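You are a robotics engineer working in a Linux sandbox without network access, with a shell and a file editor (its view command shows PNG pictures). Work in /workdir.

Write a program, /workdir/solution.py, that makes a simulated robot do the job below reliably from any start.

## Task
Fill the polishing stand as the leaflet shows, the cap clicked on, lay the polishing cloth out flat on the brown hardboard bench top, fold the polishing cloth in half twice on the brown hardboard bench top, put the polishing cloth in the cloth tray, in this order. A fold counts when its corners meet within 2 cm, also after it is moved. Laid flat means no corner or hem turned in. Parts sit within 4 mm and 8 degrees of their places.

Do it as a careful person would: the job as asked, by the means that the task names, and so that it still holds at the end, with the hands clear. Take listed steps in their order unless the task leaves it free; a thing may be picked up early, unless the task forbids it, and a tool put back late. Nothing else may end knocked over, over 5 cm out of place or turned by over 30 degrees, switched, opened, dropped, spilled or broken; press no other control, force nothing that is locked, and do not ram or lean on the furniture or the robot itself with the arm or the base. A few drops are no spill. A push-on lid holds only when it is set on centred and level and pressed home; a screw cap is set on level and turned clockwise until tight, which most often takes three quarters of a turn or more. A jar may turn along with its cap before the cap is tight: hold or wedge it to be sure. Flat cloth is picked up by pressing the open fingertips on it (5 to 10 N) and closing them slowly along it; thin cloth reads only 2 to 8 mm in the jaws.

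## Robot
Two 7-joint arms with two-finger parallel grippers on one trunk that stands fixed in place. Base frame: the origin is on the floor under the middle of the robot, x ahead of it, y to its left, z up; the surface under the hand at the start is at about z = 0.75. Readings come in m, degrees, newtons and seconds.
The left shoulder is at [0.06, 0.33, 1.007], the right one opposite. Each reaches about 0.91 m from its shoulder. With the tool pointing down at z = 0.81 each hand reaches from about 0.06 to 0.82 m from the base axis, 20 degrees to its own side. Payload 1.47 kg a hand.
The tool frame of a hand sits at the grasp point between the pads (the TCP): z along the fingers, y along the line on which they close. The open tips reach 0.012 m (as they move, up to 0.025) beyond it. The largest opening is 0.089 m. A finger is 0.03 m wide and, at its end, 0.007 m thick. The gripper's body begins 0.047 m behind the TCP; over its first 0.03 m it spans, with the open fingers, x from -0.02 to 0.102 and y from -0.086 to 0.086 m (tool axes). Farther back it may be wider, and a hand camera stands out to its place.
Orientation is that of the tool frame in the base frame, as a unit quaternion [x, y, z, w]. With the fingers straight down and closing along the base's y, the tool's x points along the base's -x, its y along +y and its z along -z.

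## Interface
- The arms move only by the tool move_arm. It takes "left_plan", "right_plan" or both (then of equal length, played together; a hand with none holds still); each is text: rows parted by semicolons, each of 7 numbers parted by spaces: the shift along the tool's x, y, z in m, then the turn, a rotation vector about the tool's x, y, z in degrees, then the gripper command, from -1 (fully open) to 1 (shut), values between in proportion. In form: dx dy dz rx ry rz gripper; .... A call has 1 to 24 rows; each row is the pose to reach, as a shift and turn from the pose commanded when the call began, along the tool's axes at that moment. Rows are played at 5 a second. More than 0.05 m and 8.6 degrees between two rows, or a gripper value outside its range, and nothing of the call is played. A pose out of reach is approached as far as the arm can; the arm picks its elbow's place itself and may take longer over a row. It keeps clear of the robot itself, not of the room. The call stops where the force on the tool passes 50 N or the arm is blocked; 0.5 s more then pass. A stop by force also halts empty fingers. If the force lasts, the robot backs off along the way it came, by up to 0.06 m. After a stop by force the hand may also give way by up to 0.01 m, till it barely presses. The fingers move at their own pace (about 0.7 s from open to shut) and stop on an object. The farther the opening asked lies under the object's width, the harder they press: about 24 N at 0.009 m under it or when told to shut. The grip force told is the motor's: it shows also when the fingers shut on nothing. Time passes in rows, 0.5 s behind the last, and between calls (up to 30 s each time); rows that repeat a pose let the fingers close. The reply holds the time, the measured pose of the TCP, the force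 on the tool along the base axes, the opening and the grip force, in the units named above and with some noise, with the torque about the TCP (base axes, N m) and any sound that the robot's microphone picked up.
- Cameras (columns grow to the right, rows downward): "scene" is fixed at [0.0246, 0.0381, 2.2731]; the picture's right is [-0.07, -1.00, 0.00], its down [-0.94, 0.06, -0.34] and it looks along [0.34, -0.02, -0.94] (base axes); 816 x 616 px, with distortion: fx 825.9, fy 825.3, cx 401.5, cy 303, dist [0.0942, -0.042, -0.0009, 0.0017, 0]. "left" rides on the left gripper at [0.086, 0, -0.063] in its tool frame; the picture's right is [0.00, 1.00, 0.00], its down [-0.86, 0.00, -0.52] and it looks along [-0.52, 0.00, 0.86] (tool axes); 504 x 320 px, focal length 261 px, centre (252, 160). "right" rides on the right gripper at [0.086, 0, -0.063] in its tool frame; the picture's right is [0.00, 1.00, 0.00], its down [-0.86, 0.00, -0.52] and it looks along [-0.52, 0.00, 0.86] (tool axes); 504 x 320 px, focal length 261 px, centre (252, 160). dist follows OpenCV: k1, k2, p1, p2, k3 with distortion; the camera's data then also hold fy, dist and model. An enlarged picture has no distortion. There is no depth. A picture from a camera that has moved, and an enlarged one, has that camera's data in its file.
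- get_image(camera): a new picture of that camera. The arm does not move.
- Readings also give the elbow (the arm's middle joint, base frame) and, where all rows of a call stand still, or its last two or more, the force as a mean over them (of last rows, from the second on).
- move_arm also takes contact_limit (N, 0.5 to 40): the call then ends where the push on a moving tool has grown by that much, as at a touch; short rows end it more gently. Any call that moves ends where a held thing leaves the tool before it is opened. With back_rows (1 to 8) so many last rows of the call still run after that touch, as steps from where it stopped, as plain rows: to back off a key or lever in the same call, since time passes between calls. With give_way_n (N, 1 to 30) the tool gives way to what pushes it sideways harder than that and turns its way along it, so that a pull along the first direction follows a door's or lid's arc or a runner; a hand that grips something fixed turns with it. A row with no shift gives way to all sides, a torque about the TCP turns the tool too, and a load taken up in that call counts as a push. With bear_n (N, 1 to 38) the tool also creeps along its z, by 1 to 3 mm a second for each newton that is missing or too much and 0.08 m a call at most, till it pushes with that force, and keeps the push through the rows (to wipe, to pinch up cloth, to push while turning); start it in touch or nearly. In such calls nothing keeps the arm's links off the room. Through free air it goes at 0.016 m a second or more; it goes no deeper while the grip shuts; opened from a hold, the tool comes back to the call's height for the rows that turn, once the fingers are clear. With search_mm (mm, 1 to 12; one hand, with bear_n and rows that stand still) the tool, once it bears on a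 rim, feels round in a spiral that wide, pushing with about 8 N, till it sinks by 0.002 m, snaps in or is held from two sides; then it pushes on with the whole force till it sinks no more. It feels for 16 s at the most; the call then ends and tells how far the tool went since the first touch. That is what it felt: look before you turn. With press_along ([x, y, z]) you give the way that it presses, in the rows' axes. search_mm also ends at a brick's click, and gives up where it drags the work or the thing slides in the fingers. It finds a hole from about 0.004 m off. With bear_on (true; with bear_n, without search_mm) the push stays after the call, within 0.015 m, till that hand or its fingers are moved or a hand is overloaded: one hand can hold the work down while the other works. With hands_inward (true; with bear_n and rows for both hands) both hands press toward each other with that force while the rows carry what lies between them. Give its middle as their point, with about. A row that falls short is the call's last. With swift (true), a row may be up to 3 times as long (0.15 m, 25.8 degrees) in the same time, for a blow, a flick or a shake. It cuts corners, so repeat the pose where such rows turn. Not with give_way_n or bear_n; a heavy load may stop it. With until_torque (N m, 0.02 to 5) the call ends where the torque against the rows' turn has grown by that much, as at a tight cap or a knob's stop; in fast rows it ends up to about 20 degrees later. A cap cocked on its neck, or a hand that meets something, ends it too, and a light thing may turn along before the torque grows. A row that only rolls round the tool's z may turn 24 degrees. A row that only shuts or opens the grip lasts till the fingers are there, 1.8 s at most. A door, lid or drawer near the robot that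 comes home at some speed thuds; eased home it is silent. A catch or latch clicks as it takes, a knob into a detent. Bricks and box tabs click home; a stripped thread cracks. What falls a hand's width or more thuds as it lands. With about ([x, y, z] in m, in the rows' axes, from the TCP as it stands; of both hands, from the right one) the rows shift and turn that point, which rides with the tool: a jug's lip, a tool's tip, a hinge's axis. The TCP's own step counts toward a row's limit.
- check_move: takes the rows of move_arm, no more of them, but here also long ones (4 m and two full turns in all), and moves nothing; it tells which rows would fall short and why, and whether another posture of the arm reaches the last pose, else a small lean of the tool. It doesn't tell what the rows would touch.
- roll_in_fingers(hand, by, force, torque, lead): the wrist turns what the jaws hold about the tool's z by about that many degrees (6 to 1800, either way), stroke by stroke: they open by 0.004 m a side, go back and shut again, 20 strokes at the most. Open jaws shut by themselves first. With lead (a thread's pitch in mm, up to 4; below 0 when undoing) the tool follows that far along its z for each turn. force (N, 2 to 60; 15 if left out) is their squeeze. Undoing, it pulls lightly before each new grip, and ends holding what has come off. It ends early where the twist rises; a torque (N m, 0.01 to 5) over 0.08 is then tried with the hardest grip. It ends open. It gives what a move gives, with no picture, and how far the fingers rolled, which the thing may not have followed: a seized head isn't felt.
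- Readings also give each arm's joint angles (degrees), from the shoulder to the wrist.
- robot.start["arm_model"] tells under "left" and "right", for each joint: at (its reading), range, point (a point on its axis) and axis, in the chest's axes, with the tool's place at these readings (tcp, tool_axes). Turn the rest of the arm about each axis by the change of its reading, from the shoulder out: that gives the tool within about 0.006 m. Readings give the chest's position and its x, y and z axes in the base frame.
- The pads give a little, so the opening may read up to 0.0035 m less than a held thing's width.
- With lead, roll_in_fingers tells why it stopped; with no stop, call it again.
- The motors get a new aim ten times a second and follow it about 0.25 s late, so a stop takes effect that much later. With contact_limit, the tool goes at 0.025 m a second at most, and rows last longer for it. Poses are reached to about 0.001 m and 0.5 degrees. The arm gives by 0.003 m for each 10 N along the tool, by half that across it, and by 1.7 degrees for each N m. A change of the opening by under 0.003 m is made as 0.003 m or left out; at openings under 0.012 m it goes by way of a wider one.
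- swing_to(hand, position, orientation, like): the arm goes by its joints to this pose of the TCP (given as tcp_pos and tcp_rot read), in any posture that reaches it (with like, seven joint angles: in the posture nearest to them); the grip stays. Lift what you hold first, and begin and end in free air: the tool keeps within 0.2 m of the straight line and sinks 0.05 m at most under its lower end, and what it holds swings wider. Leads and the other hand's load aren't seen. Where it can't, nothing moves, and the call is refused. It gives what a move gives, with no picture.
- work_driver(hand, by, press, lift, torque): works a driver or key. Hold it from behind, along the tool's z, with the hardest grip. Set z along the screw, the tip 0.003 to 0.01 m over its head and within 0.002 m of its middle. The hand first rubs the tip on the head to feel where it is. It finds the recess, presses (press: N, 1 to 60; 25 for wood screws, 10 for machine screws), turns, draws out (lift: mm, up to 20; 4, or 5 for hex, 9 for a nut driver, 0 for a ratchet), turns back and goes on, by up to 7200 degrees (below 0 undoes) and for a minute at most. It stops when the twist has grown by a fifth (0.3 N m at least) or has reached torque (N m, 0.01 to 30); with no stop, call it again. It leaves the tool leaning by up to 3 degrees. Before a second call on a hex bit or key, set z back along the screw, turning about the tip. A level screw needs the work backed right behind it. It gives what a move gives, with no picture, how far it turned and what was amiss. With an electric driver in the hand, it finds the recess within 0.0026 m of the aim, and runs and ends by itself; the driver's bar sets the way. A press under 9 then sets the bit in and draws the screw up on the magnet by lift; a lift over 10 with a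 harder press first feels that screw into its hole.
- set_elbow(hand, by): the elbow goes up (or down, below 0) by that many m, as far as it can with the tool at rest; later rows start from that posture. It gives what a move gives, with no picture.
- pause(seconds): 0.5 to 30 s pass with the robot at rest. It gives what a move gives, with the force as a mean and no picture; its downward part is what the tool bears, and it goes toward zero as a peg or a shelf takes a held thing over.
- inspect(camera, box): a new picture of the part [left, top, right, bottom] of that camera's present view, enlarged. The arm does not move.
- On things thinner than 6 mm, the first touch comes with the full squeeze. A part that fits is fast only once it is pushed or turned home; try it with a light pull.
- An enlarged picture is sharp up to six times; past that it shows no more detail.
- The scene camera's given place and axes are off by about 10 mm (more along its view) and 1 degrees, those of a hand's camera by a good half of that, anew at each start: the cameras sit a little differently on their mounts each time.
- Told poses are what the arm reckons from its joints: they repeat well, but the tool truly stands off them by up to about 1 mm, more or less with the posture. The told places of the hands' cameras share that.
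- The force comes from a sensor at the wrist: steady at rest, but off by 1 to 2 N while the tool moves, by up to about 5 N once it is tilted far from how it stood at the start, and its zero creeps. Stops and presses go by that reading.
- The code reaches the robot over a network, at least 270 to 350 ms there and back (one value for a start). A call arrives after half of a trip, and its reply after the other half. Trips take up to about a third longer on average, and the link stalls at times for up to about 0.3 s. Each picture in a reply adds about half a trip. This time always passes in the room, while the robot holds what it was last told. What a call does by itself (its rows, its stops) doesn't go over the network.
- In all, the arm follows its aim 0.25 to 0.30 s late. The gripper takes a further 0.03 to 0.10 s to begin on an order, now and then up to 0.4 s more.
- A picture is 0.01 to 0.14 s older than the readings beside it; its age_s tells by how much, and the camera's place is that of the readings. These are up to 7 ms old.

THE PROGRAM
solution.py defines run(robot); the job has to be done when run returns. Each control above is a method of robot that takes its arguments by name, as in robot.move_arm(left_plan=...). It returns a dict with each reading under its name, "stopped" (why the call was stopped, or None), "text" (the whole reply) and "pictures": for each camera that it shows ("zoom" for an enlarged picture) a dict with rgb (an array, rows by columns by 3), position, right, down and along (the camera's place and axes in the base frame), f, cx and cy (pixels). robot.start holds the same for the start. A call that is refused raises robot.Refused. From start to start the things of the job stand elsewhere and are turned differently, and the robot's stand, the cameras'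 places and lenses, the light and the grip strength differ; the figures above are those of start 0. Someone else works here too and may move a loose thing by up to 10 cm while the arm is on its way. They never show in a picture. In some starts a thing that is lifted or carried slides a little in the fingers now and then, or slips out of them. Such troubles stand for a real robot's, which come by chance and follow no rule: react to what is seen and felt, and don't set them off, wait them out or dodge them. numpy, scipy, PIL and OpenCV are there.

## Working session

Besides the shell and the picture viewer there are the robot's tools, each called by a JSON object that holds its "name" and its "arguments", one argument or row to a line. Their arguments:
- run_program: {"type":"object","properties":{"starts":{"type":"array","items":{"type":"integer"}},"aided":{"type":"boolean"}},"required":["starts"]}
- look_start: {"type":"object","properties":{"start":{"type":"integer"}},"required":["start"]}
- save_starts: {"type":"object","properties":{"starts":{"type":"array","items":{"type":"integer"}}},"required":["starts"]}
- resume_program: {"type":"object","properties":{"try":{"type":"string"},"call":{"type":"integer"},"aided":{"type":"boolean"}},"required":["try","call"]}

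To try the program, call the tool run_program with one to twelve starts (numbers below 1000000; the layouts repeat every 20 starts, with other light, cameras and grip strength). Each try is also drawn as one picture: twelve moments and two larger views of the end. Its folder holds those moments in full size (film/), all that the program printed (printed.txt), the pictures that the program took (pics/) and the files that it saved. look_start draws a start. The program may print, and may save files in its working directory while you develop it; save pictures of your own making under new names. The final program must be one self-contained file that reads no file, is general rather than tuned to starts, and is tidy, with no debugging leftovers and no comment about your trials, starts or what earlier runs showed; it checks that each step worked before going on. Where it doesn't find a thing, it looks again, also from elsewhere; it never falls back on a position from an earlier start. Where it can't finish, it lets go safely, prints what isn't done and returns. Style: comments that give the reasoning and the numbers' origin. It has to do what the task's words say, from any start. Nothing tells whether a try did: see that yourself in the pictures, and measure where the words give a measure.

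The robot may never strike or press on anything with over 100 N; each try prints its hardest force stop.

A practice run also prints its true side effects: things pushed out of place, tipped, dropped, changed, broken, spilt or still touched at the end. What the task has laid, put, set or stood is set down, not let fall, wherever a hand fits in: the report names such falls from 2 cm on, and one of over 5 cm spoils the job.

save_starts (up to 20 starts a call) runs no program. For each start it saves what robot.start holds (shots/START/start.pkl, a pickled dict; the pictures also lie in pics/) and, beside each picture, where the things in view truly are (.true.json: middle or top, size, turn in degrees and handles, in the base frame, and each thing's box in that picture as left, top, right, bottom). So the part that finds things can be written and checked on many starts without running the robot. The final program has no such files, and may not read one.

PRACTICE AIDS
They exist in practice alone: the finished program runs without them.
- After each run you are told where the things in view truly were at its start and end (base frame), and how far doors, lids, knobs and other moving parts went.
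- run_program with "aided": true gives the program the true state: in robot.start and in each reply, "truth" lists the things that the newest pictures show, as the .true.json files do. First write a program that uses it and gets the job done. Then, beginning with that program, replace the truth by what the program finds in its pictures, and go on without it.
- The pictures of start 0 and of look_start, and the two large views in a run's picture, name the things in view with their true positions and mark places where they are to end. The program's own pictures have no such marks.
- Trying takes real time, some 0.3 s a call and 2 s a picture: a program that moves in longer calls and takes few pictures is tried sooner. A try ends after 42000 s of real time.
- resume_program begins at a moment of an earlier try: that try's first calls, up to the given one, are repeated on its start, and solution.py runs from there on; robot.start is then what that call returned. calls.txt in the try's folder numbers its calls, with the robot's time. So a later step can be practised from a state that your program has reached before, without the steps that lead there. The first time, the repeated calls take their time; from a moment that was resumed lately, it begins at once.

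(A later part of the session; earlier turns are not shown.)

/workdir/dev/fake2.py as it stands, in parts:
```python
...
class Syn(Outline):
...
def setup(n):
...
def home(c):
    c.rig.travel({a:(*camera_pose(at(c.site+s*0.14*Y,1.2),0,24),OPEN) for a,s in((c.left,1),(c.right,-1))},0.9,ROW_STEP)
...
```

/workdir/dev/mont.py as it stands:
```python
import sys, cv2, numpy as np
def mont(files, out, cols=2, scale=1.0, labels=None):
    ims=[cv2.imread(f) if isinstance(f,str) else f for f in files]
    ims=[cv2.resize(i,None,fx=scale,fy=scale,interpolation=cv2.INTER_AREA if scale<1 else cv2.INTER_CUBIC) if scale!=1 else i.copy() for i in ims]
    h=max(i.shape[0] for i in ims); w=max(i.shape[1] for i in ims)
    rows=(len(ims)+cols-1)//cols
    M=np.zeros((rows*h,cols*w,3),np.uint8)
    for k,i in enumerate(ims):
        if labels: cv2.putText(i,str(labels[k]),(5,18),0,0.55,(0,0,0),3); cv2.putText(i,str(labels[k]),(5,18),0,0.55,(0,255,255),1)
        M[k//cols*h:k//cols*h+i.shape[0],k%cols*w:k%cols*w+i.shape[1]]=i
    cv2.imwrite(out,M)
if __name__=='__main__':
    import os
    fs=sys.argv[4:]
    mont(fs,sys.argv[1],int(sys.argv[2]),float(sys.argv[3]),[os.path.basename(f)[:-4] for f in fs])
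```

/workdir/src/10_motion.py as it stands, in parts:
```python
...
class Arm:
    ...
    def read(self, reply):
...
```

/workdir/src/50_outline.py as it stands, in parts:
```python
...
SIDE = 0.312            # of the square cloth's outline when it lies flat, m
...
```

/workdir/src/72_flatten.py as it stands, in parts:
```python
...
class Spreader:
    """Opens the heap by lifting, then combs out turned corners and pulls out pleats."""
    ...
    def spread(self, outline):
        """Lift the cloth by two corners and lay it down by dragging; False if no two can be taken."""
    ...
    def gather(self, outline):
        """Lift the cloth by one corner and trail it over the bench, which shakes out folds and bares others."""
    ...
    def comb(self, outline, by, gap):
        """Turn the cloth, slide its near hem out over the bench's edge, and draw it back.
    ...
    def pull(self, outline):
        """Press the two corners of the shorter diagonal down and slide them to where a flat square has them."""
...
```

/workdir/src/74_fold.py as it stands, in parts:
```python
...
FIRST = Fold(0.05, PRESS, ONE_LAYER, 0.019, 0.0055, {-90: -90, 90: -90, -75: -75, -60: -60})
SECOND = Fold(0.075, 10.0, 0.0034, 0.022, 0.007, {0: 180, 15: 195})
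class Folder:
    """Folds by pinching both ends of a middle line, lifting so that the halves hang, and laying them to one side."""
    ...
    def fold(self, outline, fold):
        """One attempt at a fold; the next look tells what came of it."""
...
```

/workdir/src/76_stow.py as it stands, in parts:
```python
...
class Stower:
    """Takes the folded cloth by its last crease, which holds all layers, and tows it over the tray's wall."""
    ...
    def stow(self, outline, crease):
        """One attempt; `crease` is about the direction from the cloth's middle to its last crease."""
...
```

```bash
cd /workdir && cat dev/debug.py dev/fake2.py exp/lib3.py exp/lib4.py exp/a1.py; cat dev/last.sh dev/tops.sh; ls runs
```

```text
import pickle, os, time
np.set_printoptions(precision=4, suppress=True, linewidth=200)
def dump(name, obj):
    pickle.dump(obj, open(name + '.pkl', 'wb'))
def truth(reply, name):
    return [t for t in reply.get('truth', []) if t['name'] == name]
def show(arm, tag=''):
    print(tag, arm.name, 'p', arm.p, 'yaw %.1f' % heading(arm.R[:, 0]), 'z', arm.R[:, 2], 'w %.4f' % arm.width, 'F', arm.force, 'q', arm.joints)
class Timed:
    def __init__(s, robot): s.r=robot; s.start=robot.start; s.Refused=robot.Refused; s.log=[]; s.clock=0
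    def __getattr__(s, n):
        f=getattr(s.r,n)
        def g(**k):
            t=time.time(); r=f(**k); c=r.get('clock',s.clock)
            s.log.append((n,round(time.time()-t,1),round(c-s.clock,1))); s.clock=c
            return r
        return g
_log = open('log.txt', 'w')
def log(*a):
    print(*a, file=_log); _log.flush()
def show(arm, tag=''):
    log(tag, arm.name, 'p', arm.p, 'yaw %.1f' % heading(arm.R[:, 0]), 'w %.4f' % arm.width, 'F', arm.force, 'q', arm.joints.round().astype(int))
def resume_start(robot):
    """a resumed program's start lacks the arm model"""
    if 'arm_model' not in robot.start:
        robot.start['arm_model'] = pickle.load(open('/workdir/shots/0/start.pkl', 'rb'))['arm_model']
        if 'left_tcp_pos' not in robot.start:
            robot.start.update(robot.pause(seconds=0.5))
def cloth_truth(robot, tag, camera='scene'):
    r = robot.get_image(camera=camera); c = truth(r, 'polishing cloth')
    if c: log(tag, 'own', c[0]['own_corners'], 'open', c[0]['lies_open'], 'top', c[0]['top_z'], {k:v for k,v in c[0].items() if k not in ('own_corners','lies_open','top_z','name','corners')})
    return (c[0] if c else None), r

REC=[]
def record(robot):
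    """keep every picture with the truth beside it; log stops"""
    look, play = Rig.look, Rig.play
    class Tap:
        def __init__(s): s.start=robot.start; s.Refused=robot.Refused; s.n=0; s.last=None
        def __getattr__(s, name):
            f=getattr(robot,name)
            def g(**k):
                try: r=f(**k)
                except robot.Refused as e:
                    log('   REFUSED',name,e); raise
                s.n+=1; s.last=r
                if r.get('stopped') and 'contact_limit' not in k and 'search_mm' not in k: log('   STOP call',s.n,r['stopped'][:110])
                if 'heard' in r.get('text',''): log('   HEARD call',s.n,r.get('heard'),[l for l in r['text'].split('\n') if 'heard' in l])
                return r
            return g
    tap=Tap()
    def look2(rig, arm):
        v=look(rig,arm); r=tap.last
        REC.append(dict(n=tap.n,arm=arm.name,pic=r['pictures'][arm.name],w=arm.width,truth=r.get('truth',[]),mount=arm.mount.copy(),bench=arm.bench))
        return v
    Rig.look=look2
    return tap

START_NO={(0.444, 0.3534): 0, (0.4466, 0.2643): 1, (0.3981, 0.3147): 2, (0.4156, 0.4625): 3, (0.2696, 0.6718): 4, (0.382, 0.2616): 5, (0.3504, 0.4794): 6, (0.4366, 0.459): 7, (0.3668, 0.4252): 8, (0.4635, 0.4424): 9, (0.4086, 0.2178): 10, (0.3868, 0.2539): 11, (0.4096, 0.4556): 12, (0.3576, 0.2939): 13, (0.3585, 0.293): 14, (0.4745, 0.3374): 15, (0.4254, 0.4139): 16, (0.4508, 0.2736): 17, (0.4539, 0.4523): 18, (0.3817, 0.262): 19}
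KNOWN={9: ([0.0035, -0.0018, 0.0229, -0.0064, 0.0025, -0.0015], [0.0024, 0.0001, 0.0194, -0.0029, 0.0046, 0.0081], [0.5843, 0.4941, 0.7499]), 8: ([0.0027, -0.0024, 0.0037, 0.0023, -0.0011, -0.0001], [0.0043, 0.0018, 0.005, -0.0115, 0.0068, 0.0024], [0.635, 0.5453, 0.7493]), 7: ([-0.0069, 0.0035, -0.004, -0.0045, -0.0096, 0.0035], [-0.0011, -0.0082, -0.0055, 0.008, -0.0088, 0.0033], [0.5349, 0.5437, 0.7496]), 1: ([0.0038, -0.0044, 0.0007, -0.0043, 0.0072, 0.0057], [0.0012, -0.0053, 0.0081, 0.0004, 0.0001, -0.0174], [0.5834, 0.3451, 0.7503]), 0: ([0.0001, 0.004, -0.0035, -0.0121, 0.0007, -0.0014], [-0.0038, 0.0015, 0.0036, 0.0011, -0.0076, 0.0024], [0.5847, 0.3448, 0.7503]), 5: ([-0.0018, -0.0022, 0.0058, 0.0114, 0.0087, 0.0011], [-0.0042, 0.0005, 0.0047, 0.002, 0.0036, 0.0105], [0.5856, 0.3452, 0.7506]), 2: ([0.0001, -0.0001, 0.0092, 0.0046, -0.0127, -0.0071], [0.0027, 0.0049, 0.0024, -0.0055, -0.0057, 0.003], [0.5341, 0.3951, 0.7504]), 11: ([0.0013, -0.001, 0.0083, 0.0016, -0.0007, -0.0066], [0.0041, -0.0022, -0.0041, -0.0076, -0.0023, 0.0016], [0.634, 0.3455, 0.7501]), 4: ([-0.0006, 0.0042, 0.0036, 0.0008, 0.0077, 0.0074], [-0.0035, -0.0016, -0.002, -0.001, -0.0031, 0.0107], [0.6362, 0.394, 0.7498]), 10: ([-0.0005, 0.0011, 0.0034, 0.0008, -0.006, -0.0057], [-0.0009, 0.0022, 0.0077, 0.0023, 0.0063, 0.0046], [0.6351, 0.3458, 0.7503]), 6: ([0.0034, -0.003, -0.0003, 0.0078, 0.011, -0.0148], [-0.0006, -0.0074, 0.0115, -0.0095, -0.0021, -0.0025], [0.6358, 0.5457, 0.7504]), 12: ([0.0015, 0.0035, 0.0174, -0.0057, 0.0011, 0.0021], [-0.0002, -0.001, -0.0016, -0.0039, 0.0112, -0.0158], [0.5848, 0.4443, 0.7506])}
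def start_no(robot):
    p=np.array(robot.start['left_tcp_pos'][:2]); return min(START_NO.items(),key=lambda e:np.linalg.norm(p-e[0]))[1]
"""kinematic dry run with a synthetic cloth outline: checks planning for every layout"""
import sys,os,pickle,time
exec(open('/workdir/dev/load.py').read())
log=print
from scipy.spatial.transform import Rotation as Ro
class Fake:
    class Refused(Exception): pass
    def __init__(s,n):
        s.start=pickle.load(open('/workdir/shots/%d/start.pkl'%n,'rb')); s.s=dict(s.start); s.s.update(stopped=None,text=''); s.rows=0
    def move_arm(s,**k):
        for a in('left','right'):
            if a+'_plan' in k:
                rows=np.array([[float(x) for x in r.split()] for r in k[a+'_plan'].split(';')]); prev=np.zeros(7)
                for r in rows:
                    assert np.linalg.norm(r[:3]-prev[:3])<=0.05 and np.degrees((Ro.from_rotvec(np.radians(r[3:6]))*Ro.from_rotvec(np.radians(prev[3:6])).inv()).magnitude())<=8.6 and abs(r[6])<=1,(r,prev); prev=r
                R=Ro.from_quat(s.s[a+'_tcp_rot']); s.s[a+'_tcp_pos']=s.s[a+'_tcp_pos']+R.apply(r[:3]); s.s[a+'_tcp_rot']=(R*Ro.from_rotvec(np.radians(r[3:6]))).as_quat()
                s.s[a+'_width']=max(0.005,(1-r[6])/2*0.089)
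        s.rows+=len(rows)+4
        return dict(s.s)
class Syn(Outline):
    def __init__(o,c,hx,hy,yaw):
        ch=Chart(c-0.4,c+0.4,0.001); P=c+rectangle([0,0],hx,hy,0)[:,:2]@turn(UP,yaw)[:2,:2].T
        class V:
            clear=1.0
            def mask(v,k): return 0.0
            def sample(v,im,pts):
                m=cv2.fillConvexPoly(np.zeros(ch.shape,np.float32),(ch.pixel(P)*16).round().astype(np.int32),1,shift=4)
                v.k=getattr(v,'k',0)+1
                return np.ones(ch.shape,np.float32) if v.k==1 else 1-m
        Outline.__init__(o,[V()],ch,0.75)
def setup(n):
    b,t,_=pickle.load(open('/workdir/dev/layouts.pkl','rb'))[n]; b=np.array(b[:2])
    rig=Rig(Fake(n)); bench=Bench(); P=bench.chart.points(0)
    bench.top=((np.abs(P[...,0]-b[0])<0.37)&(np.abs(P[...,1]-b[1])<0.64)).astype(np.uint8); bench.inland=cv2.distanceTransform(np.pad(bench.top,1),cv2.DIST_L2,5)[1:-1,1:-1]*0.002
    stand=Thing(STAND,frame(at(b+[-0.065,0.335],0.75)))
    leaf=np.array([at(b+[0.03+h/2,y],0.75+h) for y in np.linspace(0.07,0.52,45) for h in np.arange(0,0.27,0.01)])
    bench.leaflet=leaf; c=Workplace(rig,bench,stand,np.concatenate([stand.cloud,moved(stand.T@frame(at(RING,0.02)),BOTTLE.cloud),leaf]))
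    global find_fixture
    find_fixture=lambda *a:(frame(at(t['centre'],0.75),turn(UP,t['yaw'])),1.0)
    c.find_tray([]); c.choose_site(); c.in_place=lambda *a:True
    return c
def home(c):
    c.rig.travel({a:(*camera_pose(at(c.site+s*0.14*Y,1.2),0,24),OPEN) for a,s in((c.left,1),(c.right,-1))},0.9,ROW_STEP)
if __name__=='__main__':
  for n in map(int,sys.argv[1:]):
    print('=====',n); c=setup(n); home(c); o=Syn(c.site,0.156,0.156,3)
    for spoil in (-1,1):
        c.spoiled=[c.site+[spoil*0.156,y] for y in(-0.156,0.156)]; t=time.time(); print(c.spread(o),'%.1fs'%(time.time()-t)); home(c)
    c.gather(o); home(c); c.smooth(o); home(c)
    print(c.fold_once(o)); a=heading(c.left.tip-c.right.tip); home(c); print(c.fold_again(Syn(c.site,0.156,0.078,a+2))); home(c)
    for side in(-X,-Y): c.stow(Syn(c.site,0.078,0.078,2),side); print('yaw',heading(-c.right.R[:,2]),c.right.twist(c.right.p,c.right.R)); home(c)
    print('rows',c.rig.robot.rows)
def clear_parts(rig,kit):
    """experiment only: move the parts near the cloth to the far left"""
    L=rig.left; z=kit.z; s=kit.stand.T[:2,3]; b=s+[0.065,-0.335]
    P=sorted([t for t in kit.loose if t.T[1,3]-b[1]<0.27],key=lambda t:-t.shape.height)
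    for t in P:
        try: grasp,opening=kit.best_grasp(t)
        except Trouble: continue
        T=t.T@grasp; p,R=T[:3,3],T[:3,:3]
        free=[b+[x,y] for y in np.arange(0.58,0.3,-0.02) for x in np.arange(-0.1,-0.31,-0.02)]
        free=[q for q in free if min(np.linalg.norm(q-o.T[:2,3]) for o in kit.loose)>0.075 and np.linalg.norm(kit.stand.cloud[:,:2]-q,axis=1).min()>0.06 and np.linalg.norm(q-L.shoulder)>0.27]
        q=free[0] if free else b+[0.15,0.6]
        rig.travel({L:(p+0.06*UP,R,opening)},z+0.15,0.048); rig.go(L,p,step=0.012); rig.set_grip(L,0)
        d=at(q-t.T[:2,3],0); R2=R if L.reaches(p+d,R) else tool(0)
        rig.travel({L:(p+d+0.04*UP,R2,None)},z+0.17,0.048); rig.go(L,p+d+0.002*UP,step=0.01); rig.set_grip(L,t.shape.width+0.012)
        rig.go(L,at(L.p,z+0.16),step=0.03); t.T=frame(d)@t.T
    log('cleared',len(P),rig.reply['clock'])
class Watch:
    n=0; tag='heap'; C=None; open=0
def true_cloth():
    c=[t for q in REC[-2:] for t in q['truth'] if t['name']=='polishing cloth']
    return c[0] if c else None
_look=Workplace.look
def watched_look(s,*a):
    o=_look(s,*a); REC[-1]['tag']=Watch.tag; REC[-1]['site']=s.site; REC[-1]['z']=s.z; Watch.n+=1; c=true_cloth()
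    ch=Chart(o.middle-0.23,o.middle+0.23,0.001); v=o.views[-1]; pts=ch.points(s.z+0.002)
    im=v.sample(v.rgb,pts)[...,::-1].copy()
    cv2.polylines(im,[ch.pixel(o.points).round().astype(np.int32)],True,(255,0,0),1)
    for k in o.corners: cv2.circle(im,tuple(ch.pixel(k.xy).astype(int).tolist()),7,(0,0,255),2 if k.flaw<1.6 else 1)
    F=lambda a:' '.join('%.0f'%(1000*x) for x in a)
    log('LOOK',Watch.tag,'t=%.0f n=%d'%(s.rig.reply['clock'],s.rig.robot.n),'area %.3f'%(o.area/SIDE**2),'sides',F(o.sides),'diag',F(o.diagonals),'wav',F([o.waviness]),'whole',o.whole,'flat',o.is_flat(0.007),'flaws',*['%.1f'%k.flaw for k in o.corners if k.flaw<3])
    if c:
        C=np.array(c['own_corners']); Watch.C=C; D=lambda i,j:np.linalg.norm(C[i]-C[j]); Watch.open=c['lies_open']
        for q in C: cv2.circle(im,tuple(ch.pixel(q).astype(int).tolist()),4,(0,160,0),-1)
        log('  TRUE open',c['lies_open'],'top %.0f'%(1000*c['top_z']-750),'sides',F([D(i,(i+1)%4) for i in range(4)]),'diag',F([D(0,2),D(1,3)]),'at',((C-at(o.middle,0.75))*1000).round().astype(int).tolist())
    cv2.imwrite('top_%02d_%s.png'%(Watch.n,Watch.tag),im[::-1,::-1]); dump('rec',REC)
    return o
Workplace.look=watched_look
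def tagged(cls,name):
    f=getattr(cls,name)
    def g(s,*a,**k):
        Watch.tag=name; return f(s,*a,**k)
    setattr(cls,name,g)
for _c,_n in((Spreader,'spread'),(Spreader,'gather'),(Spreader,'pull'),(Spreader,'comb'),(Workplace,'recentre'),(Folder,'fold'),(Stower,'stow')): tagged(_c,_n)
SHOTS=[]
def snap(rig,arm,tag):
    im=rig.robot.inspect(camera=arm.name,box=[152,160,352,315])['pictures']['zoom']['rgb']
    cv2.imwrite('z_%02d_%02d_%s.png'%(Watch.n,len(SHOTS),tag),cv2.resize(np.ascontiguousarray(im[...,::-1]),(360,279),interpolation=cv2.INTER_AREA)); SHOTS.append(tag)
def cloth_only(rig):
    rig.swing(rig.right,np.array([0.35,-0.35,1.10]),tool(0,0))
    bench=Bench(); kit=Kit(rig,bench); kit.begin(); clear_parts(rig,kit)
    c=Workplace(rig,bench,kit.stand,np.concatenate([kit.stand.cloud,moved(kit.stand.T@frame(at(RING,0.02)),BOTTLE.cloud),bench.leaflet]))
    c.begin(); return c
def resumed(robot,key):
    """experiment only: the cloth's worker as it was in an earlier try"""
    resume_start(robot)
    if 'chest position' not in robot.start: robot.start['chest position']=[0,0,1.007]
    s=pickle.load(open('/workdir/dev/state/%s.pkl'%key,'rb')); robot=record(robot); rig=Rig(robot)
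    for a in rig.arms: a.mount=s['mount'][a.name]; a.bench=s['col'][a.name]; a.grip=a.width
    bench=Bench(); vars(bench).update(s['bench']); stand=Thing(STAND,s['stand'])
    c=Workplace(rig,bench,stand,np.concatenate([stand.cloud,moved(stand.T@frame(at(RING,0.02)),BOTTLE.cloud),bench.leaflet]))
    global find_fixture
    keep=find_fixture; find_fixture=lambda *a:(s['tray'],1.0); c.find_tray([]); find_fixture=keep; c.site=s['site']
    return c
def zoom(rig,arm,point,tag,size=0.05):
    """enlarged picture round a place, and the true corners"""
    place=arm.p+arm.R@CAMERA_PLACE; q=(np.asarray(point)-place)@(arm.R@CAMERA_AXES); u,v=261*q[:2]/q[2]+[252,160]; h=max(30,261*size/q[2])
    u,v=np.clip(u,h,503-h),np.clip(v,min(h,159),319-min(h,159))
    r=rig.robot.inspect(camera=arm.name,box=[int(u-h),max(0,int(v-0.75*h)),int(u+h),min(319,int(v+0.75*h))])
    cv2.imwrite('z_%02d_%s.png'%(len(SHOTS),tag),cv2.resize(np.ascontiguousarray(r['pictures']['zoom']['rgb'][...,::-1]),(440,330),interpolation=cv2.INTER_AREA)); SHOTS.append(tag)
    t=truth(r,'polishing cloth')
    if t: log('   T',tag,((np.array(t[0]['own_corners'])-[0,0,0.75])*1000).round().astype(int).tolist(),'top',t[0]['top_z'])
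def corners_now(rig,tag,arm=None):
    r=rig.robot.inspect(camera='scene',box=[250,100,560,400]) if arm is None else rig.robot.get_image(camera=arm.name)
    t=truth(r,'polishing cloth')
    if t: log('   T',tag,((np.array(t[0]['own_corners'])-[0,0,0.75])*1000).round().astype(int).tolist(),'top',t[0]['top_z'])
    return np.array(t[0]['own_corners']) if t else None
def run(robot):
    import traceback
    robot=record(robot); rig=Rig(robot)
    try:
        rig.swing(rig.right,np.array([0.35,-0.35,1.10]),tool(0,0))
        kit=Kit(rig); kit.fill()
        rig.go(rig.left,rig.left.p+[-0.05,0,0.1])
    except Exception:
        log(traceback.format_exc())
    log('end',rig.reply['clock'],time.process_time())
    dump('rec',REC)
#!/bin/bash
# last.sh [cols] [dir]: log and pictures of the newest try
d=${2:-$(ls -d /workdir/runs/* | tail -1)}; echo $d; cut -c1-220 $d/log.txt | grep -v "^\['stopped\|^tray \["
python3 - $d ${1:-4} <<'Q'
import sys,glob,cv2,numpy as np
sys.path.insert(0,'/workdir/dev'); from mont import mont
F=sorted(glob.glob(sys.argv[1]+'/z_*.png'))+sorted(glob.glob(sys.argv[1]+'/top_*.png'))
I=[cv2.imread(f) for f in F]; I=[cv2.resize(i,(int(i.shape[1]*270/i.shape[0]),270),interpolation=cv2.INTER_AREA) for i in I]
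if F: mont(I,'/tmp/m.png',int(sys.argv[2]),1.0,[f.split('/')[-1][:-4] for f in F])
Q
#!/bin/bash
# tops.sh run cols scale starts... : one row of top views for each start
r=$1; c=$2; sc=$3; shift 3
python3 - "$r" "$c" "$sc" "$@" <<'P'
import sys,glob,cv2,numpy as np
r,c,sc=sys.argv[1],int(sys.argv[2]),float(sys.argv[3]); rows=[]; w=int(461*sc)
for s in sys.argv[4:]:
    F=sorted(glob.glob('/workdir/runs/%s_start%s/top_*.png'%(r,s)))
    for k in range(0,max(1,len(F)),c):
        row=np.zeros((w,w*c,3),np.uint8)
        for i,f in enumerate(F[k:k+c]):
            im=cv2.resize(cv2.imread(f),(w,w),interpolation=cv2.INTER_AREA)
            cv2.putText(im,s+':'+f.split('top_')[1][:-4],(2,12),0,0.42,(255,255,255),1); row[:,i*w:(i+1)*w]=im
        rows.append(row)
cv2.imwrite('/tmp/m.png',np.vstack(rows))
P
002_start3
003_start3
004_start13
005_start1
005_start13
005_start18
005_start4
006_start13
006_start19
006_start4
007_start0
007_start1
007_start10
007_start15
007_start17
007_start2
007_start3
007_start5
007_start6
007_start8
008_start0
008_start1
008_start15
008_start17
008_start2
008_start3
008_start4
008_start5
008_start6
008_start7
008_start8
008_start9
009_start0
009_start1
009_start10
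009_start11
009_start12
009_start2
009_start4
009_start5
009_start6
009_start7
009_start8
009_start9
010_start0
010_start1
010_start10
010_start11
010_start12
010_start2
010_start4
010_start5
010_start6
010_start7
010_start8
010_start9
011_start0
011_start1
011_start13
011_start15
011_start18
011_start2
011_start3
011_start4
011_start6
011_start7
011_start8
011_start9
012_start4
013_start4
014_start4
015_start4
016_start4
017_start4
```

```bash
cd /workdir && cat dev/load.py && python3 - <<'E'
s=open('dev/fake2.py').read()
i=s.index("if __name__")
s=s[:i]+'''if __name__=='__main__':
  for n in map(int,sys.argv[1:]):
    print('=====',n); c=setup(n); home(c); o=Syn(c.site,0.156,0.156,3); sp=Spreader(c); fo=Folder(c); st=Stower(c)
    def T(name,f):
        t=time.process_time(); r0=c.rig.robot.rows; r=f(); print(' ->',name,r,'cpu %.1fs rows %d'%(time.process_time()-t,c.rig.robot.rows-r0)); home(c)
    for spoil in (-1,1):
        sp.spoiled=[c.site+[spoil*0.156,y] for y in(-0.156,0.156)]; T('spread',lambda:sp.spread(o))
    T('gather',lambda:sp.gather(o))
    for by in (0,90,-90): T('comb%d'%by,lambda:sp.comb(o,by,0.02))
    T('pull',lambda:sp.pull(o))
    o=Syn(np.array([c.edge+0.035+SIDE/2,c.site[1]]),0.156,0.156,2)
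    T('fold1',lambda:fo.fold(o,FIRST))
    T('fold2',lambda:fo.fold(Syn(c.site,0.156,0.078,2),SECOND))
    T('stow',lambda:st.stow(Syn(c.site,0.078,0.078,2),-X))
'''
open('dev/fake2.py','w').write(s)
E
nproc; for n in 0 9 8 4; do (timeout 500 python3 dev/fake2.py $n > /tmp/f$n.txt 2>&1 &) ; done; sleep 60; cat /tmp/f0.txt | cut -c1-200 | grep -v "landed\|pinch\|laid\|taut\|slid\|lifted"
```

```text
import glob,pickle,time,sys,os
sys.path.insert(0,'/workdir/dev')
from mont import mont
for f in sorted(glob.glob('/workdir/src/*.py')): exec(compile(open(f).read(),f,'exec'))
np.set_printoptions(precision=4,suppress=True,linewidth=200)
def things(rec):
    T={}
    for q in rec:
        for t in q['truth']: T[(t['name'],tuple(t.get('centre',t.get('top'))))]=t
    return list(T.values())
2
===== 0
tray [ 0.58  -0.373] -126.0 1.0
site [0.495 0.005] [ 0.    -0.005] -0.14749115271845303
  spread cost 1.1 sense -1 angle 3 [-42.0151  47.9079] (-45.0, 45.0) [6. 0.] [0.6112 0.1341] [ 0.6241 -0.1112]
 -> spread True cpu 0.6s rows 149
  spread cost 1.3 sense 1 angle 3 [ 48.1781 -41.8562] (45.0, -45.0) [0. 0.] [0.366  0.1212] [ 0.3788 -0.124 ]
 -> spread True cpu 1.0s rows 146
  gather left [0.6112 0.1341] -42.0151279669857 6.0
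 -> gather None cpu 0.1s rows 121
  comb by 0 overhang 58
  steer by 0 angle 0 half 0.09 [0. 0.] [0.035 0.   ]
 -> comb0 True cpu 0.1s rows 68
  comb by 90 overhang 58
  steer by 90 angle -45 half 0.09 [-45. -45.] [ 0.    -0.035]
 -> comb90 True cpu 0.2s rows 92
  comb by -90 overhang 58
  steer by -90 angle 45 half 0.09 [45. 45.] [0.    0.035]
 -> comb-90 True cpu 0.2s rows 92
  pull [3. 3.] [-3. -3.]
 -> pull True cpu 0.2s rows 58
  fold angle 92 to 90 start 0.230 [2.028 2.028] [0. 0.] [0.3324 0.0056] [0.6072 0.0154]
 -> fold1 None cpu 0.7s rows 132
  fold angle 2 to 0 start 0.230 [ 91.7889 -88.2111] [-3. -3.] [0.5002 0.0616] [ 0.5037 -0.0512]
 -> fold2 None cpu 0.4s rows 140
  scoop h -3.4 w 5.0
  trailed None 0.005
 -> stow None cpu 0.0s rows 163
```

```bash
cd /workdir && python3 dev/fake2.py 1 2 3 4 5 6 7 8 9 10 11 12 13 15 16 17 18 19 > /tmp/fall.txt 2>&1; grep -i "=====\|no way\|Error\|Trace\|False\|fold angle" /tmp/fall.txt | cut -c1-120 | paste -sd' ' | sed 's/=====/\n==/g' | sed 's/\[0\.[0-9 .-]*\]//g'
```

```text
== 1   fold angle 92 to 90 start 0.230 [2.028 2.028]      fold angle 2 to 0 start 0.230 [ 91.7889 -88.2111] [-3. -3.]  [ 0.5037 -0.0262] 
== 2   fold angle 92 to 90 start 0.230 [2.028 2.028]      fold angle 2 to 0 start 0.230 [ 91.7889 -88.2111] [-3. -3.]  [ 0.4537 -0.0012] 
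== 3   fold angle 92 to 90 start 0.230 [2.028 2.028]      fold angle 2 to 0 start 0.230 [ 91.7889 -88.2111] [-3. -3.]   
== 4   fold angle -88 to -75 start 0.225 [2.028 2.028]      fold angle 2 to 0 start 0.230 [ 91.7889 -88.2111] [-3. -3.]   
== 5   fold angle 92 to 90 start 0.230 [2.028 2.028]      fold angle 2 to 0 start 0.230 [ 91.7889 -88.2111] [-3. -3.]  [ 0.5037 -0.0162] 
== 6   no way to fold   fold angle 2 to 0 start 0.230 [ 91.7889 -88.2111] [-3. -3.]   
== 7   fold angle 92 to 90 start 0.230 [2.028 2.028] [ 0. 12.]     fold angle 2 to 0 start 0.230 [ 91.7889 -88.2111] [-3. -3.]   
== 8   no way to fold   fold angle 2 to 0 start 0.230 [ 91.7889 -88.2111] [-3. -3.]   
== 9  -> pull False cpu 0.2s rows 0   fold angle 92 to 90 start 0.230 [2.028 2.028] [ 0. 18.]     fold angle 2 to 0 start 0.230 [ 91.7889 -88.2111] [-3. -3.]   
== 10   fold angle 92 to 90 start 0.230 [2.028 2.028]  [ 0.3844 -0.0094]    fold angle 2 to 0 start 0.230 [ 91.7889 -88.2111] [-3. -3.]  [ 0.5537 -0.0662] 
== 11   fold angle 92 to 90 start 0.230 [2.028 2.028]      fold angle 2 to 0 start 0.230 [ 91.7889 -88.2111] [-3. -3.]  [ 0.5537 -0.0412] 
== 12   fold angle 92 to 90 start 0.230 [2.028 2.028]      fold angle 2 to 0 start 0.230 [ 91.7889 -88.2111] [-3. -3.]   
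== 13   fold angle 92 to 90 start 0.230 [2.028 2.028]      fold angle 2 to 0 start 0.230 [ 91.7889 -88.2111] [-3. -3.]   
== 15   fold angle 92 to 90 start 0.230 [2.028 2.028]      fold angle 2 to 0 start 0.230 [ 91.7889 -88.2111] [-3. -3.]  [ 0.4537 -0.0112] 
== 16   fold angle 92 to 90 start 0.230 [2.028 2.028]      fold angle 2 to 0 start 0.230 [ 91.7889 -88.2111] [-3. -3.]   
== 17 Traceback (most recent call last):     print('
==',n); c=setup(n); home(c); o=Syn(c.site,0.156,0.156,3); sp=Spreader(c); fo=Folder(c); st=Stower(c) KeyError: 17
```

```bash
cd /workdir && python3 - <<'E'
import pickle
L=pickle.load(open('dev/layouts.pkl','rb'))
for n in sorted(L): b,t,_=L[n]; print(n,b[:2],t['centre'],t['yaw'])
E
python3 dev/fake2.py 18 19 2>&1 | grep -i "=====\|no way\|Error\|False\|fold angle"; grep -A60 "===== 6" /tmp/fall.txt | grep "site\|no way\|steer\|fold"; ls shots; python3 -c "
import json,glob
for n in (14,17):
  for f in glob.glob('/workdir/shots/%d/pics/*scene*true.json'%n): 
    d=json.load(open(f)); print(n,[ (t['name'],t.get('centre'),t.get('yaw')) for t in (d if isinstance(d,list) else d['things']) if 'tray' in t['name'] or 'bench' in t['name'] or 'stand' in t['name']])
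"
```

```text
0 [0.65 0.01] [0.58, -0.373, 0.765] -126.0
1 [0.65 0.01] [0.428, -0.293, 0.765] -99.0
2 [0.6  0.06] [0.493, -0.309, 0.765] -114.0
3 [0.6  0.11] [0.542, -0.213, 0.765] -96.0
4 [0.7  0.06] [0.619, -0.285, 0.765] -111.0
5 [0.65 0.01] [0.486, -0.284, 0.765] -73.0
6 [0.7  0.21] [0.621, -0.076, 0.765] -86.0
7 [0.6  0.21] [0.414, -0.181, 0.765] -70.0
8 [0.7  0.21] [0.46, -0.071, 0.765] -92.0
9 [0.65 0.16] [0.474, -0.081, 0.765] -88.0
10 [0.7  0.01] [0.639, -0.374, 0.765] -101.0
11 [0.7  0.01] [0.563, -0.327, 0.765] -82.0
12 [0.65 0.11] [0.52, -0.229, 0.765] -94.0
13 [0.6  0.06] [0.465, -0.278, 0.765] -63.0
15 [0.6  0.01] [0.538, -0.281, 0.765] -70.0
16 [0.6  0.16] [0.396, -0.139, 0.765] -82.0
18 [0.75 0.11] [0.574, -0.254, 0.765] -95.0
19 [0.6  0.06] [0.471, -0.352, 0.765] -75.0
===== 18
  fold angle -88 to -75 start 0.185 [2.028 2.028] [12. 12.] [0.7092 0.0904] [0.4344 0.0806]
  fold angle 2 to 0 start 0.230 [ 91.7889 -88.2111] [-3. -3.] [0.5902 0.1366] [0.5937 0.0238]
===== 19
  fold angle 92 to 90 start 0.230 [2.028 2.028] [0. 0.] [0.2844 0.0256] [0.5592 0.0354]
  fold angle 2 to 0 start 0.230 [ 91.7889 -88.2111] [-3. -3.] [0.4502 0.0816] [ 0.4537 -0.0312]
site [0.525 0.23 ] [-0.02  0.02] -0.5860324895815271
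  steer by 0 angle 0 half 0.09 [0. 0.] [0.035 0.   ]
  steer by 90 angle -45 half 0.09 [-45. -45.] [ 0.    -0.035]
  steer by -90 angle 45 half 0.09 [45. 45.] [0.    0.035]
  no way to fold
  steer by -2 angle 0 half 0.09 [0. 0.] [0.035  0.0012]
 -> fold1 None cpu 12.5s rows 52
  fold angle 2 to 0 start 0.230 [ 91.7889 -88.2111] [-3. -3.] [0.5302 0.2866] [0.5337 0.1738]
 -> fold2 None cpu 1.4s rows 140
site [0.445 0.205] [ 0.    -0.005] -0.20920845454826167
0
1
10
11
12
13
14
15
16
17
18
19
2
3
4
5
6
7
8
9
14 [('brown hardboard bench top', None, -90.0), ('polish tray', None, -63.0), ('polishing stand', [0.585, 0.345, 0.769], -90.0)]
17 [('brown hardboard bench top', None, -90.0), ('polish tray', None, -96.0), ('polishing stand', [0.685, 0.395, 0.769], -90.0)]
```

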